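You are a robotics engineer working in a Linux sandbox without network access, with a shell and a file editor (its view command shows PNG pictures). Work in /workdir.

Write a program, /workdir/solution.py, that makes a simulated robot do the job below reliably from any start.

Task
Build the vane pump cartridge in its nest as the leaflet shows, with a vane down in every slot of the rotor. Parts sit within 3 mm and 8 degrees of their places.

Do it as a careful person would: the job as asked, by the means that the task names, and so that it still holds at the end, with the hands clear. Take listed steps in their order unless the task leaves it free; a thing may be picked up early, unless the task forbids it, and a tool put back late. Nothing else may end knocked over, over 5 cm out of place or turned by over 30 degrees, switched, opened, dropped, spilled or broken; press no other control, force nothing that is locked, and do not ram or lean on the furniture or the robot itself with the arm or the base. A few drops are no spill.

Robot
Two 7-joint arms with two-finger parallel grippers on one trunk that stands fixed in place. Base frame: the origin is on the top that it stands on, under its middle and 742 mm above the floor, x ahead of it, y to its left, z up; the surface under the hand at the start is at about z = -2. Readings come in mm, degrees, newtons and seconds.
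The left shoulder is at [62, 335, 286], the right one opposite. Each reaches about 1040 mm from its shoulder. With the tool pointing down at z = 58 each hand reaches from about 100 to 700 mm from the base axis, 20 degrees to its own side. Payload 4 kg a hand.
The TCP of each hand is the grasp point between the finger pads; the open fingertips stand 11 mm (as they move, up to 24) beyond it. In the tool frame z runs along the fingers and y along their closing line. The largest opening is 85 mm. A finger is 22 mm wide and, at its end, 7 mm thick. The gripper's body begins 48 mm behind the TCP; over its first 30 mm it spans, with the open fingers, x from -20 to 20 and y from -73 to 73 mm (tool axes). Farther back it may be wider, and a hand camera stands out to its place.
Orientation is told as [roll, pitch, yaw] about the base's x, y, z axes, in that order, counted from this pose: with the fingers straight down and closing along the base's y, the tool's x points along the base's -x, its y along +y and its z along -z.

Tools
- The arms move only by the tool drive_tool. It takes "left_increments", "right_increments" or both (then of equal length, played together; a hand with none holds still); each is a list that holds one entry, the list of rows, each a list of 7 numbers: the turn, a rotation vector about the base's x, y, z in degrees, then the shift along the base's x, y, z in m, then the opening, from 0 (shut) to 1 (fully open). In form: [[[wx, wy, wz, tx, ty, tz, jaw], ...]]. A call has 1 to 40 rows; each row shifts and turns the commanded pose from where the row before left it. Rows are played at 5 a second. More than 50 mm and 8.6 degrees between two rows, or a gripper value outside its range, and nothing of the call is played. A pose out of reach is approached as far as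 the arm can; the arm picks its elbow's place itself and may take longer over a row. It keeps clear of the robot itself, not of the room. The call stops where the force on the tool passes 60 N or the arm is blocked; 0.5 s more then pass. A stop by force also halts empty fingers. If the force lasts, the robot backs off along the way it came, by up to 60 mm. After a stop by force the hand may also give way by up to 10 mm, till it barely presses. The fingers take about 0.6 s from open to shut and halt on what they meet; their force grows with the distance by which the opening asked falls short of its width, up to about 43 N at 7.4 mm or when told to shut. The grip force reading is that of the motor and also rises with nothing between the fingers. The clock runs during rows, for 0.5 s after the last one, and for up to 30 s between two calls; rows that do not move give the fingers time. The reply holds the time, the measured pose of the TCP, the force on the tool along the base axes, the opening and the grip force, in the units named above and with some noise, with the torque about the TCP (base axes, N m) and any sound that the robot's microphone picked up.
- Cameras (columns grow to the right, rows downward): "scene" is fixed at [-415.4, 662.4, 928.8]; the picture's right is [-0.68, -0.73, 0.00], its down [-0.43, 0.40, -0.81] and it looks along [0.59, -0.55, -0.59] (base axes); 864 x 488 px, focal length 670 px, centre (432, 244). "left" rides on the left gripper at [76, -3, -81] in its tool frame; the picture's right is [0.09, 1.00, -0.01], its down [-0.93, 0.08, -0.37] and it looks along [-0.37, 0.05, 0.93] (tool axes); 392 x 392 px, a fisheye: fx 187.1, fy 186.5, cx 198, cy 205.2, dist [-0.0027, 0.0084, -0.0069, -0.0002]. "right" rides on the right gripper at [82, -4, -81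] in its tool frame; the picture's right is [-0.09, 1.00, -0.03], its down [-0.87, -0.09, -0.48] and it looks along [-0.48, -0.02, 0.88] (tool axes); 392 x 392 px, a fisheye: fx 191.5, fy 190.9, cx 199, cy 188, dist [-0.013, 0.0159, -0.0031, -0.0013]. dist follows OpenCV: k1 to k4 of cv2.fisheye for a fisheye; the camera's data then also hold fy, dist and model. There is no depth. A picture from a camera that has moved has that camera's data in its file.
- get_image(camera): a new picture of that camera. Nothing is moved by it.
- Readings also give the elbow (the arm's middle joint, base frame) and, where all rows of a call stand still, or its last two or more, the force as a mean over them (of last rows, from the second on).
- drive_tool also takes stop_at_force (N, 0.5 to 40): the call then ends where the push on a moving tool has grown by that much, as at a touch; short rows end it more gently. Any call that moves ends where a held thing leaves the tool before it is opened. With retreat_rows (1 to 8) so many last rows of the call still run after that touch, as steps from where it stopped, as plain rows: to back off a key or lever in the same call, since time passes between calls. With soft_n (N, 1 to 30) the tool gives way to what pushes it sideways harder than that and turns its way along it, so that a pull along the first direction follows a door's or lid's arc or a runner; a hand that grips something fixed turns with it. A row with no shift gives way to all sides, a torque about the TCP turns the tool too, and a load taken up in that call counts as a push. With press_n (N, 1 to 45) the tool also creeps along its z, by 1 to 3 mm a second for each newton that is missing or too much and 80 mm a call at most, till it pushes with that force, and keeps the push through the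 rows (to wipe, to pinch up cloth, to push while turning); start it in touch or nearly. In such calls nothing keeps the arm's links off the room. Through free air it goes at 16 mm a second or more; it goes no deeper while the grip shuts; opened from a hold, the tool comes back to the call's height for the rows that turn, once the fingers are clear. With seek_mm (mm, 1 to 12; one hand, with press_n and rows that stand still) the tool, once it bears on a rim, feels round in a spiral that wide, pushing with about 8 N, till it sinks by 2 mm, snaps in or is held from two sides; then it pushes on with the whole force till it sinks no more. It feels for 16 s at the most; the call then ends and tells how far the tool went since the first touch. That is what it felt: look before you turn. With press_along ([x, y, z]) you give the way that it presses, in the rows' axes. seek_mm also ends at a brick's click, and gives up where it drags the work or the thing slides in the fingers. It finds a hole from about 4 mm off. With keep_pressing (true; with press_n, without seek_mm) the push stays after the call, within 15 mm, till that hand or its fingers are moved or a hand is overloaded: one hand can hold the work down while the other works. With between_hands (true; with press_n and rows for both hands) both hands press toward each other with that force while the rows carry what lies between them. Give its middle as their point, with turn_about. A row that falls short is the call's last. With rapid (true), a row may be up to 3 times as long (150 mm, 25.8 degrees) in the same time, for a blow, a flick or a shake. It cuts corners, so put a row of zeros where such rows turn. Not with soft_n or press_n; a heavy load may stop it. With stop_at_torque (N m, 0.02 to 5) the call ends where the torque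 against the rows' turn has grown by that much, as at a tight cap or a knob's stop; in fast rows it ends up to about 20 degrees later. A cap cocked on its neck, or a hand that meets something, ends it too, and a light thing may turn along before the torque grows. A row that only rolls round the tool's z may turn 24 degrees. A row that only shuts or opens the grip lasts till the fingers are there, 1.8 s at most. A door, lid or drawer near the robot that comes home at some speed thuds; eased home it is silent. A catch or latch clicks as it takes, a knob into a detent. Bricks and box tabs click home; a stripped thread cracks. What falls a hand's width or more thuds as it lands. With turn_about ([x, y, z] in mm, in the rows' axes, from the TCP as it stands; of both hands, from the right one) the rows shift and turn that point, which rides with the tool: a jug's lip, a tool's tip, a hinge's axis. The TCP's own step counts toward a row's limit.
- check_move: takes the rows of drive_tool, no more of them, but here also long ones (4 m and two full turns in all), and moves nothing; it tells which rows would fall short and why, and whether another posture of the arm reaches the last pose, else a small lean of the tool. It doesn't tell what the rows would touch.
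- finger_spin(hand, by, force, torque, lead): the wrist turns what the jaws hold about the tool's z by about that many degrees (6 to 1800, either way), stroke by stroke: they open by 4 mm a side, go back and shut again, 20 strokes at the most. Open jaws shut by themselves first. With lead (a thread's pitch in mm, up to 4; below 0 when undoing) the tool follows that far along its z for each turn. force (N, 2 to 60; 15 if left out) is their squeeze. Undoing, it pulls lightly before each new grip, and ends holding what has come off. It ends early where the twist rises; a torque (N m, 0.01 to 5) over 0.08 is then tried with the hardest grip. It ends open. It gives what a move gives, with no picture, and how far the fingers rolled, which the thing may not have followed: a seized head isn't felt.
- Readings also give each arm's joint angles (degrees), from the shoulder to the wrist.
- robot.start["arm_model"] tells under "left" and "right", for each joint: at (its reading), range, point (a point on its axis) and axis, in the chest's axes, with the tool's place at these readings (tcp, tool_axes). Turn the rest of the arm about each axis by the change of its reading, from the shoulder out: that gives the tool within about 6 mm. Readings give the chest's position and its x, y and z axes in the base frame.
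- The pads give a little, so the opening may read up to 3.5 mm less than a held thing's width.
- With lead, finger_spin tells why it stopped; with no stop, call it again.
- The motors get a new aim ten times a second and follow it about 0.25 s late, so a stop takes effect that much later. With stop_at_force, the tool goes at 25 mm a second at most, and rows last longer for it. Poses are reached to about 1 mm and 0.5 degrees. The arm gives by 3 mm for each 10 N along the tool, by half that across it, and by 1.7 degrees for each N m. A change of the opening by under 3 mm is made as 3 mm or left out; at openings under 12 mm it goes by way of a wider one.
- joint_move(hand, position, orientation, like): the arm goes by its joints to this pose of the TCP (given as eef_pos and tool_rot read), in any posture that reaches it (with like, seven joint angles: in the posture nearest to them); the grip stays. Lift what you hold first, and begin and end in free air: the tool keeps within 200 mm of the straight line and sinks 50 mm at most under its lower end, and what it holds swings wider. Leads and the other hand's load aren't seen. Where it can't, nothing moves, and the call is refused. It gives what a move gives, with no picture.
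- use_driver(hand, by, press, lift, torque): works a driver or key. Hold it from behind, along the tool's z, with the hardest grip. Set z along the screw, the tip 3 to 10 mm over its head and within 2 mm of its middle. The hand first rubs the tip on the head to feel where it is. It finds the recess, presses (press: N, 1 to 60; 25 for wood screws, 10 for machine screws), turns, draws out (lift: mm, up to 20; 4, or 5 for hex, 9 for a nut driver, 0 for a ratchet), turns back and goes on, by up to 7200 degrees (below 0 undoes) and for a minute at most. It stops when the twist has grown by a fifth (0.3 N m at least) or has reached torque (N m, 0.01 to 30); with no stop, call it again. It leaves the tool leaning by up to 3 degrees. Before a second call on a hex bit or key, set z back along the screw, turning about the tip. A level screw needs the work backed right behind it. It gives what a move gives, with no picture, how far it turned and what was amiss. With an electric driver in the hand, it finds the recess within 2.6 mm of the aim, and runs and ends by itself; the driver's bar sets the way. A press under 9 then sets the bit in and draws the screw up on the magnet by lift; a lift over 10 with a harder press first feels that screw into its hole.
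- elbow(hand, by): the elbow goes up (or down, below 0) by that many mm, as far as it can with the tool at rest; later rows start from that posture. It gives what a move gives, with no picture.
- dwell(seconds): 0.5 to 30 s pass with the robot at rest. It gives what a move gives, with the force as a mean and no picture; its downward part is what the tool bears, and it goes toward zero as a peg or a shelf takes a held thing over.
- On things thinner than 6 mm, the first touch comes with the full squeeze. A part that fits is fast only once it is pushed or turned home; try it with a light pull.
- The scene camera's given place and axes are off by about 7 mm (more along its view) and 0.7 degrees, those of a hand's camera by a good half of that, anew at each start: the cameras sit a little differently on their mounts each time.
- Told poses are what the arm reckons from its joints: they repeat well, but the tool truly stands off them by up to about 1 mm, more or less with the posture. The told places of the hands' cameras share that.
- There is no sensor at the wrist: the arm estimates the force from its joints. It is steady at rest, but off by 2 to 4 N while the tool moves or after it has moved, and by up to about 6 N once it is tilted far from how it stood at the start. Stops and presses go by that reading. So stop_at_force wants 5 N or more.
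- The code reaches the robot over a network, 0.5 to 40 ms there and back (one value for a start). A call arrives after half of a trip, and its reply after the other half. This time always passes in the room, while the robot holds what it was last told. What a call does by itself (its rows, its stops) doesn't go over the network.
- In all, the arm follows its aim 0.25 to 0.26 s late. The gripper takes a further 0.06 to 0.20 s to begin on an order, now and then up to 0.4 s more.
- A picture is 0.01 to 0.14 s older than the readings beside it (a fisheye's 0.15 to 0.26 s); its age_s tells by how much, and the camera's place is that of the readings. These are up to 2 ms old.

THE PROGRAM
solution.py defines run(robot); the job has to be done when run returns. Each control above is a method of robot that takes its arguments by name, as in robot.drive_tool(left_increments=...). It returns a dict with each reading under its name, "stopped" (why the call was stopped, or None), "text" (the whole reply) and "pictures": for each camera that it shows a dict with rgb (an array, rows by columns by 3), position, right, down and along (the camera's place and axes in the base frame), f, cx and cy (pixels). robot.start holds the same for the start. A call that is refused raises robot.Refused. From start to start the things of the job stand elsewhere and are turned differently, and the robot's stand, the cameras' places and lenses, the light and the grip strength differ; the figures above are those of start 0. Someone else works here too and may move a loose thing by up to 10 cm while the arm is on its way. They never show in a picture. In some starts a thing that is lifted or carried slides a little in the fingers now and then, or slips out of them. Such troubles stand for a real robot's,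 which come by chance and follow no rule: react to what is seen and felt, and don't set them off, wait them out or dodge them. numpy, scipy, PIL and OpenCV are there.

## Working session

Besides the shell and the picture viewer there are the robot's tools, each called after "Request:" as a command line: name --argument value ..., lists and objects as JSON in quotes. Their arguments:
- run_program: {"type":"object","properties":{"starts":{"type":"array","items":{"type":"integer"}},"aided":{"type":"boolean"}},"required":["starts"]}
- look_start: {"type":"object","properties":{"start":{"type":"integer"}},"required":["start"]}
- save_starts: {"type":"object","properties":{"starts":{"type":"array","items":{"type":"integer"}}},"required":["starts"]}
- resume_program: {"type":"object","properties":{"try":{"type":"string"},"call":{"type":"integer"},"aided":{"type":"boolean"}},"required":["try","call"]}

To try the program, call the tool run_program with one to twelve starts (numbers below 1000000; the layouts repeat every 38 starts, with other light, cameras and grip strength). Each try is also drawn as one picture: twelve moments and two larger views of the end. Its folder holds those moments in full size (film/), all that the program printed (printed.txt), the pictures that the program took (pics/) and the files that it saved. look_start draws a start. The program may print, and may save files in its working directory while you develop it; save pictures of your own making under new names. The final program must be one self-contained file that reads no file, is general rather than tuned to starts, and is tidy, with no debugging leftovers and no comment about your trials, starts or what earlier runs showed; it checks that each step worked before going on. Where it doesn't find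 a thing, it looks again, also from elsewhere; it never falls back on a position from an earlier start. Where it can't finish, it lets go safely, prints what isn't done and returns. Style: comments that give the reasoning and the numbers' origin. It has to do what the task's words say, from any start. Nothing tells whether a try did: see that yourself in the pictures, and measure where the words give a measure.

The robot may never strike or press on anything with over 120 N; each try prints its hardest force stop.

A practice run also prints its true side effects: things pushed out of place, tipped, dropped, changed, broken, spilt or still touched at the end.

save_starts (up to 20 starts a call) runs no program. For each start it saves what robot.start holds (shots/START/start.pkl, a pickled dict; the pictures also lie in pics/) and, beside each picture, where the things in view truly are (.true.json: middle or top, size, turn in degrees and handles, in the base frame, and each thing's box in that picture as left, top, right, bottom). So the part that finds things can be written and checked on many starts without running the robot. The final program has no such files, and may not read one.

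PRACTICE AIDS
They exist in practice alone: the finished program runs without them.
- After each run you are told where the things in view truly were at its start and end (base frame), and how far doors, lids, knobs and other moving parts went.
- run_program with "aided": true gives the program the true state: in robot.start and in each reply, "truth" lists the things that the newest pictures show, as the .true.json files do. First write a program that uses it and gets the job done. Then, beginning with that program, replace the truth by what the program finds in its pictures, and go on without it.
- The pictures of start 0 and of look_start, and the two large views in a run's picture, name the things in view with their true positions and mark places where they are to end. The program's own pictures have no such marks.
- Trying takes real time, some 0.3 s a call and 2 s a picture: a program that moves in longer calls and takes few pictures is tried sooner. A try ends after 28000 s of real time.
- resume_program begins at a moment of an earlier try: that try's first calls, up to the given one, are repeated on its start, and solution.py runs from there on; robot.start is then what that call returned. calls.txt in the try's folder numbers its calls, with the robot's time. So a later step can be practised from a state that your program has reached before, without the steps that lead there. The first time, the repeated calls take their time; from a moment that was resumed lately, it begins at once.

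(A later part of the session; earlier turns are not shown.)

```bash
cd /workdir && cat src/p1_geom.py src/p2_models.py src/p3_find.py
```

```text
import contextlib
import itertools
from collections import namedtuple
from operator import itemgetter

import cv2
import numpy as np
from scipy import ndimage
from scipy.spatial.transform import Rotation

UP = np.array([0.0, 0.0, 1.0])
first_of, last_of = itemgetter(0), itemgetter(-1)


# ---------------------------------------------------------------------------
# Poses (4 x 4 matrices, mm) and small helpers; angles are in degrees
# ---------------------------------------------------------------------------

def pose(place=(0, 0, 0), axes=None):
    matrix = np.eye(4)
    matrix[:3, 3] = place
    if axes is not None:
        matrix[:3, :3] = axes
    return matrix


def turn(vector):
    return cv2.Rodrigues(np.radians(np.asarray(vector, float)))[0]


def turn_vector(axes):
    return Rotation.from_matrix(axes).as_rotvec(degrees=True)


def flat_pose(place, yaw=0.0):
    return pose(place, turn([0, 0, yaw]))


def inverse(matrix):
    return pose(-matrix[:3, :3].T @ matrix[:3, 3], matrix[:3, :3].T)


def apply(matrix, points):
    return np.asarray(points, float) @ matrix[:3, :3].T + matrix[:3, 3]


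def nudged(matrix, step):
    """The pose shifted by step[:3] and turned by step[3:6], in its own axes."""
    return matrix @ pose(step[:3], turn(step[3:6]))


def shifted(matrix, shift):
    return pose(shift) @ matrix


def yaw_of(matrix):
    return np.degrees(np.arctan2(matrix[1, 0] - matrix[0, 1], matrix[0, 0] + matrix[1, 1]))


def tilt_of(matrix):
    return np.degrees(np.arccos(np.clip(matrix[2, 2], -1, 1)))


def wrap(angle, period=360.0):
    return (angle + period / 2) % period - period / 2


def heading(angle):
    angle = np.radians(angle)
    return np.stack([np.cos(angle), np.sin(angle), np.zeros_like(angle)], -1)


def length(vectors):
    return np.sqrt(np.einsum("...i,...i", vectors, vectors))


def unit(vectors):
    return vectors / (length(vectors)[..., None] + 1e-12)


def grid(xs, ys, z=0.0):
    x, y = np.meshgrid(xs, ys)
    return np.stack([x, y, np.full(x.shape, float(z))], -1)


def box_hides(eye, points, low, high):
    """Which points an axis-parallel box hides from the eye."""
    ray = points - eye
    ray = np.where(np.abs(ray) < 1e-9, 1e-9, ray)
    a, b = (np.asarray(low) - eye) / ray, (np.asarray(high) - eye) / ray
    enter, leave = np.minimum(a, b).max(-1), np.maximum(a, b).min(-1)
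    return (enter < leave) & (enter < 1) & (leave > 0)


def post_hides(eye, points, x, y, radius, foot, top):
    """Which points an upright cylinder hides from an eye above it."""
    ray = eye - points
    rise = np.maximum(ray[..., 2], 1e-6)
    first = np.maximum((foot - points[..., 2]) / rise, 0)
    last = (top - points[..., 2]) / rise
    to_axis = np.array([x, y]) - points[..., :2]
    nearest = (to_axis * ray[..., :2]).sum(-1) / ((ray[..., :2] ** 2).sum(-1) + 1e-9)
    nearest = np.clip(nearest, first, last)
    return (last > 1e-4) & (length(to_axis - nearest[..., None] * ray[..., :2]) < radius)


def fingertip(opening):
    """How far the fingertips stand beyond the TCP.

    They swing on a 57 mm parallelogram: 24 mm when shut, 11 mm when open.
    """
    sine = opening / 2 / 57.15 - 0.101
    return 24.0 + 57.15 * (np.sqrt(1 - sine ** 2) - 0.9949)


# ---------------------------------------------------------------------------
# Pictures
# ---------------------------------------------------------------------------

def camera_pose(picture):
    axes = np.stack([picture[name] for name in ("right", "down", "along")], 1)
    u, _, vt = np.linalg.svd(axes)
    return pose(picture["position"], u @ vt)


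class View:
    """A picture with its lens and its place. `arm` carries the camera, if any."""

    def __init__(self, picture, arm=None):
        self.rgb = np.asarray(picture["rgb"], np.float32)
        self.smooth = cv2.GaussianBlur(self.rgb, (0, 0), 0.6)
        self.focal = np.array([picture["f"], picture.get("fy", picture["f"])])
        self.centre = np.array([picture["cx"], picture["cy"]])
        self.dist = picture["dist"] if picture.get("model") == "fisheye" else None
        self.told = camera_pose(picture)
        self.arm = arm
        self.fields = {}
        if arm is not None:
            self.tool = self.told @ inverse(arm.told_mount)
            self.opening = arm.opening

    @property
    def camera(self):
        return self.told if self.arm is None else self.tool @ self.arm.mount

    def pixels(self, local):
        """Pixels of points given in the camera's own axes."""
        if self.dist is None:
            return self.centre + self.focal * local[..., :2] / np.maximum(local[..., 2:], 1.0)
        off_axis = length(local[..., :2]) + 1e-9
        angle = np.arctan2(off_axis, local[..., 2])
        square = np.minimum(angle * angle, 2.0)
        k = self.dist
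        bent = angle * (1 + square * (k[0] + square * (k[1] + square * (k[2] + square * k[3]))))
        return self.centre + self.focal * local[..., :2] * (bent / off_axis)[..., None]

    def project(self, points):
        return self.pixels(apply(inverse(self.camera), points))

    def shows(self, points, mind_gripper=True):
        """Which points lie in the picture and not behind the camera's own gripper."""
        pixels = self.project(points)
        size = np.array(self.rgb.shape[1::-1])
        seen = ((pixels > 3) & (pixels < size - 4)).all(-1)
        if self.dist is not None:  # the fisheye's disc ends about 1.1 rad off its axis
            seen &= length((pixels - self.centre) / self.focal) < 1.04
        if self.arm is not None and mind_gripper:
            eye, local = self.arm.mount[:3, 3], apply(inverse(self.tool), points)
            half, tip = self.opening / 2, fingertip(self.opening)
            seen &= ~box_hides(eye, local, (-22, -75, -150), (22, 75, tip - 36))
            for side in ((1, 1, 1), (1, -1, 1)):
                seen &= ~box_hides(eye * side, local * side,
                                   (-12, half - 1, -60), (12, half + 9, tip + 1.5))
                seen &= ~box_hides(eye * side, local * side,
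                                   (-12, half + 5, -60), (12, half + 17, tip - 6))
        return seen

    def colours(self, points):
        return lookup(self.smooth, self.project(points))

    def edge_match(self, points, along, blur):
        """From -1 to 1: how well the picture shows edges through the points along `along`."""
        if blur not in self.fields:
            self.fields[blur] = cv2.GaussianBlur(edge_field(self.smooth), (0, 0), blur)
        pixels = self.project(points)
        x, y = np.moveaxis(unit(self.project(points + 0.1 * along) - pixels), -1, 0)
        field = lookup(self.fields[blur], pixels, cv2.INTER_LINEAR)
        return field[..., 0] * (y * y - x * x) - field[..., 1] * 2 * x * y


def edge_field(rgb):
    """The gradient's direction as a doubled angle, so that both signs count alike.

    Its length levels off, so that a faint edge counts nearly as much as a stark one.
    """
    dx, dy = (cv2.Scharr(rgb, cv2.CV_32F, *order) / 32 for order in ((1, 0), (0, 1)))
    field = np.stack([(dx * dx - dy * dy).mean(-1), (2 * dx * dy).mean(-1)], -1)
    strength = np.sqrt(length(field))[..., None]
    return field / (strength * strength + 6 * strength + 6)


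def lookup(image, pixels, how=cv2.INTER_CUBIC):
    """The image's values at any array of pixel positions."""
    flat = pixels.reshape(-1, 2).astype(np.float32)
    count = len(flat)
    flat = np.concatenate([flat, np.zeros((1024 - count % 1024, 2), np.float32)])
    values = cv2.remap(image, flat.reshape(-1, 1024, 2), None, how)
    return values.reshape(len(flat), -1)[:count].reshape(pixels.shape[:-1] + image.shape[2:])


# ---------------------------------------------------------------------------
# Edge models and how they are fitted to pictures
# ---------------------------------------------------------------------------

class Edges:
    """Sample points on a thing's edges, in its own frame.

    across: the direction across the edge, in the face that it bounds.
    wall:   from the edge to the other end of the wall below it.
    sign:   +1 where the picture gets lighter along `across`, -1 darker, 0 either.
    posts:  upright cylinders (x, y, radius, foot, top) that may hide samples.
    boxes:  likewise, boxes (low corner, high corner).
    """

    def __init__(self, points, along, across, wall=0.0, sign=0, posts=(), boxes=()):
        self.points = np.asarray(points, float)
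        self.along = np.broadcast_to(along, self.points.shape)
        self.across = np.broadcast_to(across, self.points.shape)
        self.wall = np.broadcast_to(wall, len(self.points))
        self.sign = np.broadcast_to(sign, len(self.points))
        self.posts, self.boxes = list(posts), list(boxes)

    @staticmethod
    def join(pieces, scale=1.0, posts=(), boxes=()):
        def all_of(name):
            return np.concatenate([getattr(piece, name) for piece in pieces])
        return Edges(all_of("points") * scale, all_of("along"), all_of("across"),
                     all_of("wall") * scale, all_of("sign"),
                     [np.multiply(post, scale) for post in posts],
                     [np.multiply(box, scale) for box in boxes])


def arc(x, y, z, radius, count, span=(0, 360), hole=False, **more):
    angles = span[0] + (span[1] - span[0]) * (np.arange(count) + 0.5) / count
    out = heading(angles)
    return Edges((x, y, z) + radius * out, heading(angles + 90), -out if hole else out, **more)


def line(start, end, across, count, **more):
    start, end = np.asarray(start, float), np.asarray(end, float)
    share = (np.arange(count)[:, None] + 0.5) / count
    return Edges(start + share * (end - start), unit(end - start), np.asarray(across, float), **more)


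def visible_samples(view, edges, place, mind_gripper=True):
    """Samples that show as clean edges: (indices, pixels, pixel normals)."""
    eye = apply(inverse(place), view.camera[:3, 3])
    points = apply(place, edges.points)
    seen = view.shows(points, mind_gripper)
    for post in edges.posts:
        seen &= ~post_hides(eye, edges.points, *post)
    for box in edges.boxes:
        seen &= ~box_hides(eye, edges.points, *box)
    pixels = view.project(points)
    along = unit(view.project(apply(place, edges.points + 0.1 * edges.along)) - pixels)
    normals = along[:, ::-1] * (1, -1)
    across = view.project(apply(place, edges.points + 0.1 * edges.across)) - pixels
    normals *= np.where((normals * across).sum(-1) < 0, -1, 1)[:, None]
    # A wall that shows as a sliver blurs into the edge above it and shifts it.
    foot = view.project(apply(place, edges.points - edges.wall[:, None] * UP))
    sliver = ((foot - pixels) * normals).sum(-1)
    seen &= (sliver < 0.5) | (sliver > 3.0)
    index = np.flatnonzero(seen)
    return index, pixels[index], normals[index]


def edge_profiles(view, pixels, normals, sign, offsets):
    """Colour gradient (grey levels a pixel) at offsets along each normal."""
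    step = offsets[1] - offsets[0]
    stations = np.append(offsets - step / 2, offsets[-1] + step / 2)
    spots = pixels[:, None] + stations[:, None] * normals[:, None]
    along = normals[:, None, ::-1] * (1, -1)
    colours = sum(lookup(view.smooth, spots + k * along) for k in (-1, 0, 1)) / 3
    change = np.diff(colours, axis=1) / step
    strength = length(change) / np.sqrt(3)
    return np.where(sign[:, None] * change.sum(-1) < 0, 0, strength)


class Matches:
    """Where a picture shows the edges that a model expects within `reach` pixels."""

    def __init__(self, view, edges, place, reach, mind_gripper=True):
        index, pixels, normals = visible_samples(view, edges, place, mind_gripper)
        offsets = np.arange(-reach - 0.5, reach + 0.51, 0.5)
        strength = edge_profiles(view, pixels, normals, edges.sign[index], offsets)
        inner = strength[:, 1:-1]
        peaks = (inner >= strength[:, :-2]) & (inner > strength[:, 2:])
        merit = peaks * inner * np.exp(-0.5 * (offsets[1:-1] / reach) ** 2)
        rows, best = np.arange(len(index)), merit.argmax(1)
        before, at, after = (strength[rows, best + k] for k in range(3))
        vertex = 0.5 * (before - after) / np.minimum(before - 2 * at + after, -1e-6)
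        offset = offsets[best + 1] + 0.5 * np.clip(vertex, -0.5, 0.5)
        found = peaks[rows, best] & (at > 2.5)  # grain alone gives 1 to 2 levels a pixel
        self.view, self.expected = view, len(index)
        self.index, self.normals = index[found], normals[found]
        self.pixels = (pixels + offset[:, None] * normals)[found]
        self.weight = np.minimum(at[found] / 10, 1)

    def misses(self, in_camera, points):
        """Pixels by which the model, at this pose in the camera's axes, misses the edges."""
        pixels = self.view.pixels(apply(in_camera, points[self.index]))
        return ((pixels - self.pixels) * self.normals).sum(-1)


EDGE_NOISE = 0.3  # pixels


def solve(misses, weight, values, spread, tolerance, rounds=3):
    """Robust Gauss-Newton steps. `spread` is how far each value may stray from zero."""
    values, spread = np.array(values, float), np.asarray(spread, float)
    free = np.flatnonzero(spread > 0)
    now = misses(values)
    steps = np.minimum(spread, 1.0) * 1e-3
    slopes = np.stack([(misses(values + steps[k] * (np.arange(len(values)) == k)) - now) / steps[k]
                       for k in free], 1)
    for _ in range(rounds):
        trust = weight / (1 + (now / tolerance) ** 2) ** 2 / EDGE_NOISE ** 2
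        normal = slopes.T @ (slopes * trust[:, None]) + np.diag(spread[free] ** -2)
        pull = slopes.T @ (trust * now) + values[free] / spread[free] ** 2
        values[free] -= np.linalg.solve(normal, pull)
        now = misses(values)
    return values, now


def fit_pose(views, edges, start, spread, reaches=(5, 3, 2, 1.5), in_hand=False):
    """Fit a model to pictures: (pose, share of its visible edges that were found).

    With in_hand the pose is in the tool's frame, else in the base frame.
    """
    step, share = np.zeros(6), 0.0
    frames = [view.tool if in_hand else np.eye(4) for view in views]
    lenses = [inverse(view.camera) @ frame for view, frame in zip(views, frames)]
    for reach in reaches:
        place = nudged(start, step)
        found = [Matches(view, edges, frame @ place, reach) for view, frame in zip(views, frames)]
        weight = np.concatenate([m.weight for m in found])
        if len(weight) < 8:
            return place, 0.0

        def misses(trial):
            moved = nudged(start, trial)
            return np.concatenate([m.misses(lens @ moved, edges.points)
                                   for m, lens in zip(found, lenses)])

        step, left = solve(misses, weight, step, spread, 0.6 * reach)
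        share = (np.abs(left) < 0.7).sum() / sum(m.expected for m in found)
    return nudged(start, step), share


def match_scores(view, edges, start, steps, blur, mind_gripper=True):
    """The mean edge match of a model at the start pose nudged by each of the steps."""
< truncated lines 362-422 >
...image, -1, (rows.T * (own * weight)) @ columns,
                                      borderType=cv2.BORDER_CONSTANT)
    return scores.max(0) / len(edges.points), np.asarray(yaws)[scores.argmax(0)]


# ---------------------------------------------------------------------------
# The kit. Sizes are measured from pictures, for a kit of scale 1 (board 600 mm
# long); the scale is found anew each time. The nest's frame has its origin on
# the board under the shaft, x through the dowels toward the vane racks and y
# toward the leaflet. A round part's origin is the middle of its underside.
# ---------------------------------------------------------------------------

BOARD_THICK = 12
NEST_HALF, NEST_TOP = (50, 43), 10
BOLTS = [(x, y) for x in (-42, 42) for y in (-35, 35)]
RADIUS = 29                       # base plate, cam ring and top plate
PLATE_TOP, ROTOR_TOP = 16, 40     # rotor and ring stand on the base plate
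PART_HEIGHT, PUMP_TOP = 24, 64
DOWEL_AT, DOWEL_RADIUS, DOWEL_TOP = 24.8, 1.9, 50
SHAFT_RADIUS, SHAFT_TOP = 4.2, 56
ROTOR_RADIUS, HUB_RADIUS, FLANGE_TOP = 19.8, 13.5, 12
SLOT_ANGLES = 22.5 + 45 * np.arange(8)
SLOT_ROOT, SLOT_HALF = 9.0, 1.67
VANE = np.array([10.15, 2.6, 23.6])   # its frame has the origin in its middle
RACKS = [(177.5, 0), (177.5, -80)]
RACK_HALF, RACK_TOP = (85.6, 13.1), 7.3
RACK_SLOTS = [(x, y) for _, y in RACKS for x in (110, 155, 200, 245)]

# A fallen vane's size, with x along its length and z up, and what it may come to rest
# on: (middle, half size, height) of the cartridge, the nest, the racks, the board and the table.
FLAT, ON_EDGE = VANE[[2, 0, 1]], VANE[[2, 1, 0]]
NEST, BOARD = ((0, 0), NEST_HALF, NEST_TOP), ((0, -45), (300, 140), 0)
TABLE = ((0, -45), (370, 210), -BOARD_THICK)
LEDGES = [((0, 0), (RADIUS, RADIUS), ROTOR_TOP), NEST, *((rack, RACK_HALF, RACK_TOP) for rack in RACKS),
          BOARD, TABLE]
LABEL = ((0, -164), (75, 10), 0)

# Shaft and dowels, with a margin for blur, as they hide what lies behind them.
PINS = [(0, 0, 7.5, PLATE_TOP, SHAFT_TOP + 1)] + [
    (x, 0, 3.5, PLATE_TOP, DOWEL_TOP + 1) for x in (-DOWEL_AT, DOWEL_AT)]
BOLT_HEADS = [(x, y, 4.6, 11, 15) for x, y in BOLTS]


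def bore_radius(angle):
    """The cam ring's bore is oval, and narrowest toward the dowels."""
    return 21.52 - 1.17 * np.cos(np.radians(2 * angle))


def bolt_pieces():
    return [arc(x, y, 10.8, 5.25, 12, sign=-1) for x, y in BOLTS]


def port_pieces():
    """The four dark kidney ports of the base plate."""
    pieces = []
    for middle in (45, 135, 225, 315):
        for side in (1, -1):
            pieces.append(arc(0, 0, PLATE_TOP, 16.95 + side * 1.73, 6,
                              (middle - 16, middle + 16), sign=side))
            x, y, _ = 16.95 * heading(middle + side * 16.2)
            end = middle + side * 106.2
            pieces.append(arc(x, y, PLATE_TOP, 1.73, 3, (end - 50, end + 50), sign=1))
    return pieces


def rotor_pieces(z):
    pieces = []
    for angle in SLOT_ANGLES:
        out, aside = heading(angle), heading(angle + 90)
        for side in (1, -1):
            flank = side * SLOT_HALF * aside + z * UP
            pieces.append(line(flank + 10.5 * out, flank + 18 * out, -side * aside, 5))
        root = SLOT_ROOT * out + z * UP
        pieces.append(line(root - 0.6 * aside, root + 0.6 * aside, out, 2))
    return pieces


def nest_edges(scale):
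    return Edges.join(bolt_pieces() + port_pieces(), scale, PINS + BOLT_HEADS)


def bolt_edges(scale):
    """What shows of the nest, however far the cartridge is built."""
    return Edges.join(bolt_pieces(), scale, [(0, 0, RADIUS + 1, NEST_TOP, SHAFT_TOP)] + BOLT_HEADS)


def rotor_edges(scale):
    pieces = rotor_pieces(PART_HEIGHT)
    for angle in np.arange(0.0, 360, 45):
        pieces.append(arc(0, 0, PART_HEIGHT, 19.3, 5, (angle - 15, angle + 15), wall=PART_HEIGHT))
    for angle in np.arange(0.0, 360, 90):
        middle, aside = 4.78 * heading(angle) + PART_HEIGHT * UP, 3.5 * heading(angle + 90)
        pieces.append(line(middle - aside, middle + aside, -heading(angle), 6, sign=-1))
    return Edges.join(pieces, scale)


def ring_edges(scale):
    angles = np.arange(0, 360, 7.5)
    bore = Edges(heading(angles) * bore_radius(angles)[:, None] + PART_HEIGHT * UP,
                 heading(angles + 90), -heading(angles), wall=PART_HEIGHT)
    holes = [arc(x, 0, PART_HEIGHT, 2.0, 12, hole=True, sign=-1) for x in (-DOWEL_AT, DOWEL_AT)]
    return Edges.join([arc(0, 0, PART_HEIGHT, 28.74, 60, wall=PART_HEIGHT), bore] + holes, scale)


def cover_edges(scale):
    holes = [arc(x, 0, FLANGE_TOP, 2.2, 12, hole=True, sign=-1) for x in (-DOWEL_AT, DOWEL_AT)]
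    rim = arc(0, 0, FLANGE_TOP, 28.65, 60, wall=FLANGE_TOP)
    bore = arc(0, 0, PART_HEIGHT, 4.65, 20, hole=True, sign=-1)
    hub = (0, 0, HUB_RADIUS + 1, FLANGE_TOP, PART_HEIGHT - 0.1)
    return Edges.join([rim, bore] + holes, scale, [hub])


def block_edges(size, scale, hidden_foot=0.0):
    """The top and the upright edges of a block; its origin is in its middle."""
    half = np.asarray(size) / 2
    corners = [half * (x, y, 1) for x, y in ((1, 1), (-1, 1), (-1, -1), (1, -1))]
    pieces = []
    for corner, after in zip(corners, corners[1:] + corners[:1]):
        inset = 0.6 * unit(after - corner)
        count = int(np.clip(length(after - corner) / 1.6, 3, 10))
        pieces.append(line(corner + inset, after - inset, unit((corner + after) * (1, 1, 0)), count))
        if size[2] - hidden_foot > 5:
            foot = corner - (size[2] - hidden_foot) * UP
            pieces.append(line(foot, corner - UP, unit(corner * (1, 1, 0)), 6))
    return Edges.join(pieces, scale, boxes=[(0.05 - half, half - 0.05)])


def finger_edges(opening):
    """The outline of the finger pads and of their grey backing, in the tool's frame."""
    if opening < 0.5:
        opening = -1.9  # shut on nothing, the pads press into each other
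    lines = [((11.12, 2.5, -3.4), (11.12, 5.5, -3.4), (0, 0, 1), 4, 0),
             ((11.12, 6.7, -34), (11.12, 6.7, -15), (0, 1, 0), 10, -1),
             ((7.08, 13.41, -31), (7.08, 13.41, -15), (0, 1, 0), 10, 1)]
    if opening > 30:  # the pads' inner faces show
        lines += [((-10.84, 0.14, -33), (-10.84, 0.14, -6), (-1, 0, 0), 10, 1),
                  ((-7, 0.14, 0), (7, 0.14, 0), (0, 0, 1), 8, 1),
                  ((11.12, 1.5, -34), (11.12, 1.5, -6), (0, 1, 0), 12, 1)]
    if opening < 60:
        lines.append(((7.08, 8.5, -6.58), (7.08, 10.5, -6.58), (0, 0, 1), 2, 1))
    tip = np.array([0, opening / 2, fingertip(opening)])
    return Edges.join([line((tip + start) * side, (tip + end) * side, np.multiply(across, side),
                            count, sign=sign)
                       for start, end, across, count, sign in lines
                       for side in ((1, 1, 1), (1, -1, 1))])


def vane_edges(size, scale):
    """A rack may hide its foot."""
    return block_edges(size, scale, hidden_foot=RACK_TOP + 1)


def over(ledge, points, margin=0.0):
    """Which points of the nest's frame lie over the ledge."""
    return (np.abs(points[..., :2] - ledge[0]) < np.add(ledge[1], margin)).all(-1)


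# symmetry: the turn after which it looks the same; radius, face: of its widest face from above;
# width, depth: where it is gripped; meets, seat: its underside's height at the pins and at home.
Part = namedtuple("Part", "name edges symmetry radius face bronze width depth meets seat")
ROTOR = Part("rotor", rotor_edges, 90, ROTOR_RADIUS, PART_HEIGHT, False,
             2 * ROTOR_RADIUS, 15, SHAFT_TOP, PLATE_TOP)
RING = Part("cam ring", ring_edges, 180, RADIUS, PART_HEIGHT, False,
            2 * RADIUS, 15, DOWEL_TOP, PLATE_TOP)
COVER = Part("top port plate", cover_edges, 180, RADIUS, FLANGE_TOP, True,
             2 * HUB_RADIUS, 9, SHAFT_TOP, ROTOR_TOP)
PARTS = [ROTOR, RING, COVER]


# ---------------------------------------------------------------------------
# Finding things
# ---------------------------------------------------------------------------

def warmth(colours):
    """Red against blue, whatever the light: about -0.4 on the board, 0.8 on bronze."""
    colours = np.maximum(colours, 0) + 8
    return np.log(colours[..., 0] / colours[..., 2])


def lightness(colours):
    return np.log(np.maximum(colours, 0).mean(-1) + 8)


def peaks(score, apart, count, least):
    """(row, column) of the highest local maxima."""
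    tops = np.argwhere((score == ndimage.maximum_filter(score, apart)) & (score > least))
    return sorted(map(tuple, tops), key=lambda top: -score[top])[:count]


def spot_nest(view):
    """The nest by its colours: (score up to 1, pose, scale).

    It is a bronze disc on a grey block with four light bolts, on a blue board,
    with two white racks on one side. The board's top is within 10 mm of z = 8.
    """
    floor = grid(np.arange(60, 950, 3.0), np.arange(-900, 900, 3.0), 22)
    warm = np.where(view.shows(floor), np.clip(warmth(view.colours(floor)), -0.3, 0.6), 0)
    discs = ndimage.gaussian_filter(warm, 5) - ndimage.gaussian_filter(warm, 14)
    around = heading(np.arange(0, 360, 30.0))
    corners = np.array([(x, y, 0) for x in (-1, 1) for y in (-1, 1)])
    along_racks = np.arange(98, 260, 22.5)
    patches = dict(
        plate=22 * around + PLATE_TOP * UP,
        block=np.concatenate([corners * (x, y, 0) for x, y in ((43, 10), (43, 23), (29, 36), (10, 37))])
        + NEST_TOP * UP,
        bolts=corners * (42, 35, 0) + 13 * UP,
        beside=np.concatenate([corners * (x, y, 0) for x, y in ((66, 10), (66, 40), (45, 58), (15, 58))]),
        racks=grid(along_racks, [-88, -72, -8, 8], RACK_TOP).reshape(-1, 3),
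        lanes=grid(along_racks, [-115, -40, 38]).reshape(-1, 3),
        board=grid(np.arange(-240, 241, 60), [-130, -70, 70]).reshape(-1, 3))

    def scores(trials):
        """Trials are rows of x, y, yaw and scale."""
        turns = Rotation.from_rotvec(trials[:, 2:3] * UP, degrees=True).as_matrix()
        origins = np.c_[trials[:, :2], np.full(len(trials), 8.0)]
        seen = {name: view.colours(points @ turns.transpose(0, 2, 1) * trials[:, 3, None, None]
                                   + origins[:, None])
                for name, points in patches.items()}

        def excess(measure, first, second, plenty):
            base = np.median(measure(seen[second]), axis=1, keepdims=True)
            return np.tanh((measure(seen[first]) - base) / plenty).mean(1)

        return np.mean([excess(warmth, "plate", "block", 0.3), excess(warmth, "block", "beside", 0.15),
                        excess(lightness, "bolts", "block", 0.4), excess(lightness, "racks", "lanes", 0.3),
                        -excess(warmth, "board", "block", 0.15)], 0)

    best = (0.0, None, 1.0)
    for row, column in peaks(discs, 15, 5, 0.1):
        trial = np.array([*floor[row, column, :2], 0, 1])
        for steps in (((-4, 0, 4), (-4, 0, 4), np.arange(0, 360, 5), (-0.08, 0, 0.08)),
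                      ((-2, 0, 2), (-2, 0, 2), np.arange(-4, 5, 2), np.arange(-0.06, 0.07, 0.03)),
                      ((-1, 0, 1), (-1, 0, 1), (-1, 0, 1), (-0.015, 0, 0.015))):
            trials = trial + np.array(list(itertools.product(*steps)))
            score = scores(trials)
            trial = trials[score.argmax()]
        if score.max() > best[0]:
            best = (score.max(), flat_pose((*trial[:2], 8), trial[2]), trial[3])
    return best


def locate_bolts(view, nest, scale):
    """The nest's pose by its bolts, within a hand's width of where it was: (pose, share of edges found)."""
    edges, spread, span = bolt_edges(scale), [3, 3, 0, 0, 0, 3], np.arange(-170, 171, 1.2)
    place, share = fit_pose([view], edges, nest, spread, (3, 2, 1.5))
    if share < 0.7:
        score, yaw = scan([view], edges, nest, span, span, np.arange(-24, 25, 1.5), 1.0)
        row, column = np.unravel_index(score.argmax(), score.shape)
        start = nest @ flat_pose((span[column], span[row], 0), yaw[row, column])
        return max((place, share), fit_pose([view], edges, start, spread, (2, 1.5)), key=last_of)
    return place, share


def seat_camera(arm, views):
    """Roughly correct where the hand camera sits, from where it sees its own fingers."""
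    arm.mount = arm.told_mount
    aside, ahead = np.arange(-10, 10.1, 1.25), np.arange(-20, 20.1, 2)
    shifts = np.array(list(itertools.product(aside, aside, ahead))) @ arm.told_mount[:3, :3].T
    steps = np.c_[-shifts, np.zeros_like(shifts)]
    scores = sum(match_scores(view, finger_edges(view.opening), view.tool, steps, 1.0, False)
                 for view in views)
    arm.mount = shifted(arm.told_mount, shifts[scores.argmax()])


def calibrate(arm, views, nest, scale):
    """Fit the camera's seat, the nest's pose and the kit's scale to several views of the nest.

    The fingers tell where the camera sits, the steps between the views how it is
    turned and how far away, and so how large, the nest is. `nest` and `scale` need
    to be right only as the first view sees them.
    Returns (nest, scale, share of the nest's edges found).
    """
    eye, still = views[0].camera[:3, 3], np.zeros((1, 6))

    def at_depth(factor):
        return pose(eye + factor * (nest[:3, 3] - eye), nest[:3, :3]), scale * factor

    def agreement(factor):
        place, size = at_depth(factor)
        return sum(match_scores(view, nest_edges(size), place, still, 1.0)[0] for view in views)

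    nest, scale = at_depth(max(np.arange(0.85, 1.15, 0.01), key=agreement))
    fingers = [finger_edges(view.opening) for view in views]
    unit_points = nest_edges(1.0).points

    def state(values):
        return nudged(arm.told_mount, values[:6]), nudged(nest, values[6:12]), scale + values[12] / 100

    values = np.zeros(13)
    values[:3] = apply(inverse(arm.told_mount), arm.mount[:3, 3])
    spread = [4, 4, 8, 0.4, 0.4, 0.4, 5, 5, 5, 0.1, 0.1, 3, 5]
    for reach in (4, 3, 2, 2, 1.5, 1.5):
        arm.mount, place, size = state(values)
        on_nest = [Matches(view, nest_edges(size), place, reach) for view in views]
        on_fingers = [Matches(view, edges, view.tool, min(reach, 2.5), False)
                      for view, edges in zip(views, fingers)]

        def misses(trial):
            mount, place, size = state(trial)
            return np.concatenate(
                [m.misses(inverse(m.view.tool @ mount) @ place, unit_points * size) for m in on_nest]
                + [m.misses(inverse(mount), edges.points) for m, edges in zip(on_fingers, fingers)])

        weight = np.concatenate([m.weight for m in on_nest + on_fingers])
        values, left = solve(misses, weight, values, spread, 0.6 * reach)
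    arm.mount, place, size = state(values)
    hits = np.abs(left) < 0.7
    split = sum(len(m.weight) for m in on_nest)
    share = min(hits[:split].sum() / max(1, sum(m.expected for m in on_nest)),
                hits[split:].sum() / max(1, sum(m.expected for m in on_fingers)))
    return flat_pose(place[:3, 3], yaw_of(place)), size, share
```

```bash
cd /workdir && sed -n 358,424p src/p1_geom.py; cat src/p4_parts.py src/p5_arm.py
```

```text
def match_scores(view, edges, start, steps, blur, mind_gripper=True):
    """The mean edge match of a model at the start pose nudged by each of the steps."""
    index = visible_samples(view, edges, start, mind_gripper)[0]
    if len(index) < 4:
        return np.zeros(len(steps))
    turns = Rotation.from_rotvec(steps[:, 3:], degrees=True).as_matrix().transpose(0, 2, 1)
    points = apply(start, edges.points[index] @ turns + steps[:, None, :3])
    along = edges.along[index] @ turns @ start[:3, :3].T
    return view.edge_match(points, along, blur).mean(-1)


def search_pose(views, edges, start, spread, blurs):
    """Narrow down on the best matching pose by sampling: (pose, mean score).

    Unlike fit_pose it is not caught by the wrong one of two close, parallel edges.
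    """
    random = np.random.default_rng(0)
    middle, scatter = edges.points.mean(0), np.diag(np.square(spread, dtype=float))
    for blur in blurs:
        draws = random.multivariate_normal(np.zeros(6), scatter, 400)
        steps = draws.copy()  # turn about the middle of the edges, not about the origin
        steps[:, :3] += middle - Rotation.from_rotvec(draws[:, 3:], degrees=True).apply(middle)
        scores = np.mean([match_scores(view, edges, start, steps, blur) for view in views], 0)
        best = np.argsort(-scores)[:24]
        start = nudged(start, steps[best[:6]].mean(0))
        scatter = np.cov(draws[best].T) + 0.05 * scatter
    return start, scores[best[:6]].mean()


def scan(views, edges, frame, xs, ys, yaws, blur, steepest=50.0):
    """Match an upright model at each place of a grid in `frame` and at each yaw.

    Edges at the model's own heights add up over the views; others smear out. A view
    counts where it looks down at most `steepest` degrees off the vertical.
    Returns the best score and the best yaw for each place.
    """
    upright = edges.along[:, 2] ** 2 > 0.5
    layers = sorted(set(zip(edges.points[:, 2].round(3), upright)))
    diagonals = heading(np.array([0.0, 45.0])) @ frame[:3, :3].T
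    maps = []
    for z, stands in layers:
        points = apply(frame, grid(xs, ys, z))
        ways = UP[None] if stands else diagonals
        total, count = np.zeros((len(ways), len(ys), len(xs))), np.full((len(ys), len(xs)), 0.5)
        for view in views:
            ray = view.camera[:3, 3] - points
            near = length(ray[..., :2]) < ray[..., 2] * np.tan(np.radians(steepest))
            near[near] = view.shows(points[near])
            total[:, near] += view.edge_match(points[near], ways[:, None], blur)
            count += near
        maps.append((total / count).astype(np.float32))
    pitch = xs[1] - xs[0]
    half = int(length(edges.points[:, :2]).max() / pitch) + 2
    cells = np.arange(-half, half + 1)
    scores = np.zeros((len(yaws), len(ys), len(xs)))
    for score, yaw in zip(scores, yaws):
        points, along = edges.points @ turn(yaw * UP).T, edges.along @ turn(yaw * UP).T
        columns, rows = (np.maximum(1 - np.abs(points[:, [k]] / pitch - cells), 0) for k in (0, 1))
        doubled = [along[:, 0] ** 2 - along[:, 1] ** 2, 2 * along[:, 0] * along[:, 1]]
        for (z, stands), layer in zip(layers, maps):
            own = (points[:, 2].round(3) == z) & (upright == stands)
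            for image, weight in zip(layer, [1.0] if stands else doubled):
                score += cv2.filter2D(image, -1, (rows.T * (own * weight)) @ columns,
                                      borderType=cv2.BORDER_CONSTANT)
    return scores.max(0) / len(edges.points), np.asarray(yaws)[scores.argmax(0)]


def ledge_grid(ledge, low, high, scale, pitch):
    """Grid lines over a piece of the ledge, with room for a thing that juts over its rim."""
    middle, half = np.array(ledge[:2]) * scale
    return [np.arange(max(low[k], middle[k] - half[k] - 15), min(high[k], middle[k] + half[k] + 15), pitch)
            for k in (0, 1)]


def is_bronze(view, place, part, scale):
    """Whether the face is much warmer in colour than what lies round it."""
    around = heading(np.arange(0, 360, 20.0)) * part.radius
    face, beside = (warmth(view.colours(apply(place, (size * around + part.face * UP) * scale)))
                    for size in (0.87, 1.5))
    return np.median(face) > 0.35 + 0.3 * np.median(beside)


def spot_part(view, part, nest, scale):
    """Where one view suggests that a round part stands: (score, pose), the best first."""
    eye = apply(inverse(nest), view.camera[:3, 3])
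    xs, ys = ledge_grid(TABLE, eye - 1.2 * eye[2], eye + 1.2 * eye[2], scale, 1.5)
    yaws = np.arange(0, 45, 7.5) if part is ROTOR else np.arange(0, 180, 30.0)
    score, yaw = scan([view], part.edges(scale), nest, xs, ys, yaws, 0.7)
    found = []
    for row, column in peaks(score, 21, 5, 0.13):  # bare board and table stay under 0.1
        place = nest @ flat_pose((xs[column], ys[row], 0), yaw[row, column])
        if np.hypot(xs[column], ys[row]) > RADIUS and is_bronze(view, place, part, scale) == part.bronze:
            found.append((score[row, column], place))
    return found


def measure_part(views, part, guess, heights, scale):
    """A round part's pose from close views, the first from above: (pose, share of edges found).

    It lies at about one of the heights, maybe tilted.
    """
    edges, span = part.edges(scale), np.arange(-60.0, 61)
    near = length(grid(span, span)) < 28
    starts = []
    for z in heights:
        frame = flat_pose((*guess[:2], z))
        score, yaw = scan(views[:1], edges, frame, span, span, np.arange(12) * part.symmetry / 12, 1.0)
        row, column = np.unravel_index((score * near).argmax(), score.shape)
        starts.append((score[row, column], frame @ flat_pose((span[column], span[row], 0), yaw[row, column])))
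    place = max(starts, key=first_of)[1]
    place, _ = search_pose(views, edges, place, [1.5, 1.5, 6, 12, 12, 0], (3, 2.5, 2, 1.5, 1.2, 1, 0.7))
    place, _ = fit_pose(views, edges, place, [2, 2, 2, 3, 3, 0], (3, 2))
    steps = np.outer(np.arange(0, part.symmetry, 2.0), np.eye(6)[5])
    scores = sum(match_scores(view, edges, place, steps, 0.7) for view in views)
    fits = [fit_pose(views, edges, nudged(place, steps[k]), [3, 3, 3, 4, 4, 4], (3, 2, 1.5))
            for k, in peaks(scores, 7, 4, -np.inf)]
    return max(fits, key=last_of)


# merit: over 1 for a true vane that is seen from close by; size: VANE, FLAT or ON_EDGE.
Vane = namedtuple("Vane", "merit size place")


def glint(views, place, scale):
    """How much lighter a vane's top is than its face, which mirrors the ground.

    It is 0.1 or more on a vane, and about zero where edges line up by chance.
    """
    top = np.linspace((-3.5, 0, VANE[2] / 2), (3.5, 0, VANE[2] / 2), 7)
    steps = []
    for view in views:
        side = unit(apply(inverse(place), view.camera[:3, 3]))[1]
        if abs(side) > 0.2:
            face = top + (np.sign(side) * VANE[1] / 2, 0, -4)
            light, dark = lightness(view.colours(apply(place, np.array([top, face]) * scale)))
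            steps.append(np.percentile(light - dark, 30))
    return np.mean(steps) if steps else 0.0


def distinctness(views, size, place, scale):
    """From 0 to 1: how far a vane's top is of one colour and stands out on all four sides."""
    half = size / 2
    normals = heading(np.arange(0.0, 360, 90))[:, None]
    spans = np.linspace(-1, 1, 7)[:, None] * normals[..., [1, 0, 2]]
    inside = (normals + spans) * np.maximum(half - 1.6, 0) + half[2] * UP
    points = np.array([inside * (0.5, 0.3, 1), inside]
                      + [inside + normals * (np.minimum(half, 1.6) + out) for out in (0.3, 1.5)])
    marks = []
    for view in views:
        colours = np.log(np.maximum(view.colours(apply(place, points * scale)), 0) + 8)
        steps = colours[1] - colours[2:]
        # A narrow top is lighter than the faces below it; flat on a white rack it may be the darker.
        steps = (length(steps) if size is FLAT else steps.sum(-1) / np.sqrt(3)).max(0)
        mottle = colours[:2].mean(-1).std()
        weakest = np.percentile(steps, 35, axis=1).min()
        marks.append(np.tanh(weakest / (mottle + 0.06)) / (1 + (mottle / 0.18) ** 4))
    return max(np.mean(marks), 0)


def views_onto(views, place):
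    """The views that look down onto the place at 50 degrees off the vertical or less."""
    return [view for view in views if unit(view.camera[:3, 3] - place[:3, 3])[2] > 0.6 and view.shows(place[:3, 3])]


def search_area(views, nest, scale, ledge, allowed):
    """(frame, xs, ys, mask) for the part of the ledge under the views where a vane may be."""
    eyes = apply(inverse(nest), [view.camera[:3, 3] for view in views])
    xs, ys = ledge_grid(ledge, eyes.min(0) - 100, eyes.max(0) + 100, scale, 1.0)
    frame, spots = shifted(nest, ledge[2] * scale * UP), grid(xs, ys) / scale
    mask = allowed(apply(frame, spots * scale)) & over(ledge, spots)
    if ledge[2] < ROTOR_TOP:  # nothing lies under the cartridge, the nest or the board
        mask &= length(spots) > RADIUS
    if ledge[2] < NEST_TOP:
        mask &= ~over(BOARD if ledge[2] < 0 else NEST, spots)
    columns, rows = (ndimage.binary_fill_holes(ndimage.maximum_filter1d(mask.any(k), 45)) for k in (0, 1))
    return frame, xs[columns], ys[rows], mask[rows][:, columns]


def standing_vanes(views, nest, scale, allowed, count):
    """Vanes as they come: upright on the board, most of them in a rack."""
    frame, xs, ys, mask = search_area(views, nest, scale, BOARD, allowed)
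    mask &= ~over(NEST, grid(xs, ys) / scale, 10) & ~over(LABEL, grid(xs, ys) / scale, 4)
    if not mask.any():
        return
    frame, edges = shifted(frame, VANE[2] / 2 * scale * UP), vane_edges(VANE, scale)
    score, yaw = scan(views, edges, frame, xs, ys, np.arange(0, 180, 15.0), 0.7)
    # The long edges of the racks and of the board leave streaks; a vane leaves a dot.
    score -= np.maximum(ndimage.grey_opening(score, (1, 19)), ndimage.grey_opening(score, (25, 1)))
    for row, column in peaks(score * mask, 17, count, 0.06):
        place = frame @ flat_pose((xs[column], ys[row], 0), yaw[row, column])
        if near := views_onto(views, place):
            place, _ = search_pose(near, edges, place, [1.2, 1.2, 0.6, 7, 1, 8], (1.5, 1, 0.7, 0.5, 0.5, 0.5))
            merit = score[row, column] + 0.4 * np.clip(glint(near, place, scale), -0.1, 0.15)
            yield Vane(merit / 0.12, VANE, place)


def stray_vanes(views, nest, scale, allowed, count):
    """Vanes that have come to rest anywhere, on any of their faces."""
    def merit(score, near, size, place):
        on_label = over(LABEL, apply(inverse(nest), place[:3, 3]) / scale, -3)  # its print looks alike
        return score * distinctness(near, size, place, scale) / (0.5 if on_label else 0.3)

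    rough = []
    for ledge in LEDGES:
        frame, xs, ys, mask = search_area(views, nest, scale, ledge, allowed)
        for size in (FLAT, ON_EDGE, VANE) if mask.any() else ():
            raised = shifted(frame, size[2] / 2 * scale * UP)
            score, yaw = scan(views, vane_edges(size, scale), raised, xs, ys, np.arange(0, 180, 7.5), 0.7)
            for row, column in peaks(score * mask, 7, 300, 0.15):
                place = raised @ flat_pose((xs[column], ys[row], 0), yaw[row, column])
                if near := views_onto(views, place):
                    rough.append((merit(score[row, column], near, size, place), size, place, near))
    for _, size, place, near in sorted(rough, key=first_of, reverse=True)[:count + 4]:
        edges, blurs = vane_edges(size, scale), (1.5, 1, 0.7, 0.5, 0.5)
        place, score = search_pose(near, edges, place, [1, 1, 1.5, 0, 0, 4], blurs)
        # Its tilt is hard to see, so it counts as level unless it matches much better leaning.
        leaning = search_pose(near, edges, place, [1, 1, 1.5, 10, 10, 4], blurs)
        if leaning[1] > score + 0.09:
            place, score = leaning
        yield Vane(merit(score, near, size, place), size, place)


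def find_vanes(finders, *details):
    """What the finders make of (views, nest, scale, allowed, count), the clearest vane first.

    allowed(points) tells where one may be.
    """
    found = sorted((vane for finder in finders for vane in finder(*details)), key=first_of, reverse=True)
    # A vane also passes, less clearly, for one at another height or on another face.
    return [vane for k, vane in enumerate(found)
            if all(length((vane.place - better.place)[:2, 3]) > 9 for better in found[:k])]


def measure_rotor(view, nest, scale):
    """The nest's frame, moved with the rotor, which has some play on its shaft."""
    edges = Edges.join(rotor_pieces(ROTOR_TOP), scale, PINS)
    return fit_pose([view], edges, nest, [1, 1, 0, 0, 0, 3], (3, 2, 1.5))[0]


def slot_contrast(view, rotor, angle, scale):
    """How much lighter a slot is than the rotor beside it: dark when empty, light with a vane down."""
    band = grid(np.arange(14, 18.1), (-4.2, -3.4, -0.5, 0, 0.5, 3.4, 4.2), ROTOR_TOP) * scale
    across = np.median(lightness(view.colours(apply(rotor @ flat_pose(0, angle), band))), axis=1)
    return np.median([0, across[2:5].mean() - across[:2].mean(), across[2:5].mean() - across[5:].mean()])


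# ---------------------------------------------------------------------------
# An arm with its gripper and camera
# ---------------------------------------------------------------------------

DOWN = np.diag([-1.0, 1.0, -1.0])  # the tool's axes at zero roll, pitch and yaw
WIDE = 85.0                        # the largest opening
CAMERA_OUT = 78.0                  # how far the camera stands out along the tool's x
REACH = (255.0, 728.0)             # wrist from shoulder, short of the elbow's stops
EASY_REACH = 695.0                 # so far the arm still arches well over the leaflet
UPPER_ARM, FOREARM = 421.0, 314.0  # from the arm's model
WRIST_BACK = 310.0                 # from the TCP back to the wrist
WRIST_TURN = 145.0                 # the last joint's range, less a margin for the posture
PARK_HEIGHT = 360.0                # well above the leaflet


class Setback(Exception):
    """A step went wrong; it may be tried again after a fresh look."""


class OutOfReach(Setback):
    """A move fell short of its end."""


def hand_pose(place, yaw):
    return pose(place, turn([0, 0, yaw]) @ DOWN)


def hand_yaw(tool):
    return yaw_of(tool[:3, :3] @ DOWN)


def lean_of(tool):
    return tilt_of(tool[:3, :3] @ DOWN)


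def pitch_of(tool):
    """The lean about the closing line, positive with the camera on top."""
    return np.degrees(np.arcsin(tool[2, 0]))


def steps_between(start, end, pace, at_least=1):
    """Poses on the straight way to `end`, at most `pace` mm and 8.4 degrees apart."""
    shift = end[:3, 3] - start[:3, 3]
    swing = turn_vector(end[:3, :3] @ start[:3, :3].T)
    count = int(np.ceil(max(length(shift) / pace, length(swing) / 8.4, at_least, 1)))
    return [pose(start[:3, 3] + shift * k / count, turn(swing * k / count) @ start[:3, :3])
            for k in range(1, count + 1)]


def clearance(tool, opening, points, load=0.0):
    """The least distance from the hand to the points. A load hangs so far below the fingertips.

    The boxes (pads, their backing, links, body, camera) reach up without end, so
    what is clear at a pose is clear on the way down to it.
    """
    half, tip = opening / 2, fingertip(opening)
    boxes = np.array([(-11, 11, half, half + 7, tip + load), (-11, 11, half, half + 14, tip - 6.5),
                      (-20, 20, half, half + 33, tip - 34), (-45, 45, 0, 75, -48), (0, 110, 0, 50, -60)])
    x, y, z = apply(inverse(tool), points).T[..., None]
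    gaps = np.stack([np.maximum(boxes[:, 0] - x, x - boxes[:, 1]),
                     np.maximum(boxes[:, 2] - abs(y), abs(y) - boxes[:, 3]), z - boxes[:, 4]], -1)
    return (length(np.maximum(gaps, 0)) + np.minimum(gaps.max(-1), 0)).min()


class Arm:
    """`aim` is the commanded pose of the tool, `tool` the measured one."""

    def __init__(self, robot, side):
        self.robot, self.side = robot, side
        self.shoulder = np.array([62.0, 335.0 if side == "left" else -335.0, 286.0])
        self.read(robot.start)
        self.aim, self.jaw = self.tool, WIDE
        self.told_mount = inverse(self.tool) @ camera_pose(robot.start["pictures"][side])
        self.mount = self.told_mount
        self.nest = None  # the nest's pose as this arm reckons it
        self.barred = []  # places of the wrist that turned out to be out of reach

    def read(self, reply):
        angles = Rotation.from_euler("xyz", reply[self.side + "_tool_rot"], degrees=True)
        self.tool = pose(reply[self.side + "_eef_pos"], angles.as_matrix() @ DOWN)
        self.opening = reply[self.side + "_opening"]
        self.elbow = np.array(reply[self.side + "_elbow"])
        self.joints = reply[self.side + "_joint angles"]
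        self.force = np.array(reply[self.side + "_wrist_force"])  #DEV

    def bearing(self, place):
        x, y = place[:2] - self.shoulder[:2]
        return np.degrees(np.arctan2(y, x))

    def wrist_turn(self, tool):
        """The last joint's angle, roughly: zero with the camera away from the shoulder."""
        return wrap(hand_yaw(tool) - 180 - self.bearing(tool[:3, 3]))

    def wrist(self, tool):
        """From the shoulder to the wrist."""
        return apply(tool, (0, 0, -WRIST_BACK)) - self.shoulder

    def room_inward(self, tool):
        """By how much the wrist keeps off the robot's trunk, and off the other, parked arm."""
        x, y, z = self.shoulder + self.wrist(tool)
        across = -y * np.sign(self.shoulder[1])
        return np.array([x - 160 - 0.25 * across, np.clip(805 - z, 215, 310) - across])

    def wrist_bend(self, tool):
        """How far the tool points under the line of the forearm, with the elbow up."""
        wrist = self.wrist(tool)
        cosine = (wrist @ wrist + FOREARM ** 2 - UPPER_ARM ** 2) / (2 * FOREARM * length(wrist))
        under = turn((np.degrees(np.arccos(np.clip(cosine, -1, 1))) + 90) * unit(np.cross(UP, wrist))) @ unit(wrist)
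        return np.degrees(np.arcsin(np.clip(under @ tool[:3, 2], -1, 1)))

    def slack(self, tool):
        """By how much (mm or degrees) a pose lies inside the arm's reach."""
        wrist = self.wrist(tool)
        farthest = REACH[1] if wrist[2] > 0 else EASY_REACH
        slacks = [length(wrist) - REACH[0], farthest - length(wrist), *self.room_inward(tool),
                  WRIST_TURN - abs(self.wrist_turn(tool)), *(length(wrist - bar) - 40 for bar in self.barred)]
        if lean_of(tool) > 30:  # the wrist is not to swing through straight
            slacks.append(3 * self.wrist_bend(tool))
        return min(slacks)

    @property
    def flipped(self):
        """Whether the shoulder or the wrist has swung through straight; joint stops are near then."""
        return min(self.joints[1], self.joints[5]) < -15

    def within_reach(self, tool, farthest=REACH[1]):
        """The pose, shifted level into the arm's reach if need be."""
        ahead, outward = np.maximum(-self.room_inward(tool), 0)
        tool = shifted(tool, (ahead, outward * np.sign(self.shoulder[1]), 0))
        wrist = self.wrist(tool)
        limits = np.sqrt(np.maximum(np.square((REACH[0], farthest)) - wrist[2] ** 2, 180 ** 2))
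        out = wrist * (1, 1, 0)
        return shifted(tool, unit(out) * np.clip(length(out), *limits) - out)

    @property
    def held_up(self):
        """How far the tool stays above its aim. The arm gives 1 mm for about 3 N."""
        return self.tool[2, 3] - self.aim[2, 3]

    def play(self, path, hold=0, **options):
        """Go through the poses, one a row. Returns why the robot stopped early, if it did."""
        # The robot rounds each row to 0.1 mm; on that grid the errors don't add up.
        path = [pose(tool[:3, 3].round(1), tool[:3, :3]) for tool in [self.aim, *path]]
        path += [path[-1]] * hold
        for first in range(0, len(path) - 1, 40):
            leg = path[first:first + 41]
            rows = [[*turn_vector(b[:3, :3] @ a[:3, :3].T), *(b[:3, 3] - a[:3, 3]) / 1000, self.jaw / WIDE]
                    for a, b in zip(leg, leg[1:])]
            reply = self.robot.drive_tool(**{self.side + "_increments": [np.array(rows).tolist()]},
                                          **options)
            self.read(reply)
            # A stop, or a row that falls short, leaves the robot's own aim where the tool is.
            astray = length(self.tool[:3, 3] - leg[-1][:3, 3]) > 15
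            if reply["stopped"] or astray:
                self.aim = self.tool
                if reply["stopped"]:
                    return reply["stopped"]
                self.barred.append(self.wrist(leg[-1]))
                raise OutOfReach(f"the {self.side} arm does not get there")
            self.aim = leg[-1]
        return None

    def move(self, *targets, pace=40.0, hold=0):
        """Go straight through free air to each target in turn."""
        path = [self.aim]
        for target in targets:
            path += steps_between(path[-1], target, pace)
        stopped = self.play(path[1:], hold)
        if stopped:
            raise Setback(f"the {self.side} arm was stopped: {stopped}")

    def way(self, target, height):
        """Poses that lead to the target by way of at least this height.

        The way bends to stay in reach, and the wrist turns through its middle.
        """
        start, end = (shifted(tool, max(0, height - tool[2, 3]) * UP) for tool in (self.aim, target))
        swing = (self.wrist_turn(end) - self.wrist_turn(start)
                 + wrap(self.bearing(end[:3, 3]) - self.bearing(start[:3, 3])))
        unswung = pose(end[:3, 3], turn(-swing * UP) @ end[:3, :3])
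        across = steps_between(start, unswung, 36, at_least=abs(swing) / 7.5)
        across = [pose(tool[:3, 3], turn(swing * (k + 1) / len(across) * UP) @ tool[:3, :3])
                  for k, tool in enumerate(across)]
        poses = steps_between(self.aim, start, 36) + across + steps_between(end, target, 36)
        return [self.within_reach(tool) for tool in poses]

    def ease(self):
        """Stop pressing down, but stay in touch."""
        if self.held_up > 1:
            self.move(shifted(self.aim, (self.held_up - 0.5) * UP))

    def set_jaw(self, opening):
        self.jaw = opening
        self.play([], hold=1)

    def holds(self, width):
        """The pads give, so a thing reads up to 3.5 mm thinner than it is."""
        return self.jaw == 0 and max(width - 4, 0.4) < self.opening < width + 4

    def raise_elbow(self):
        """Left to itself the elbow sinks to one side, toward the leaflet's top."""
        line_of_arm = unit(self.wrist(self.tool))
        aside = (self.elbow - self.shoulder) @ unit(np.cross(UP, line_of_arm))
        if self.elbow[2] < 500 and abs(aside) > 45:
            self.read(self.robot.elbow(hand=self.side, by=150))
            note('elbow', self.elbow, aside, (inverse(self.aim) @ self.tool)[:3, 3])

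    def park(self):
        """Go up and in front of the own shoulder, elbow up and the wrist mid-range."""
        bearing = 15 * np.sign(self.shoulder[1])
        home = hand_pose(self.shoulder * (1, 1, 0) + 430 * heading(bearing) + PARK_HEIGHT * UP,
                         180 + bearing)
        above = shifted(self.aim, (PARK_HEIGHT - self.aim[2, 3]) * UP)
        with contextlib.suppress(OutOfReach):  # the move by the joints does the rest
            self.move(*self.way(above if self.nest is None else home, PARK_HEIGHT))
        self.read(self.robot.joint_move(hand=self.side, position=home[:3, 3].tolist(),
                                        orientation=[0, 0, hand_yaw(home)],
                                        like=[-15, 17, 0, 77, 0, 86, 0]))
        self.aim = home

    def look(self):
        return View(self.robot.get_image(camera=self.side)["pictures"][self.side], self)
```

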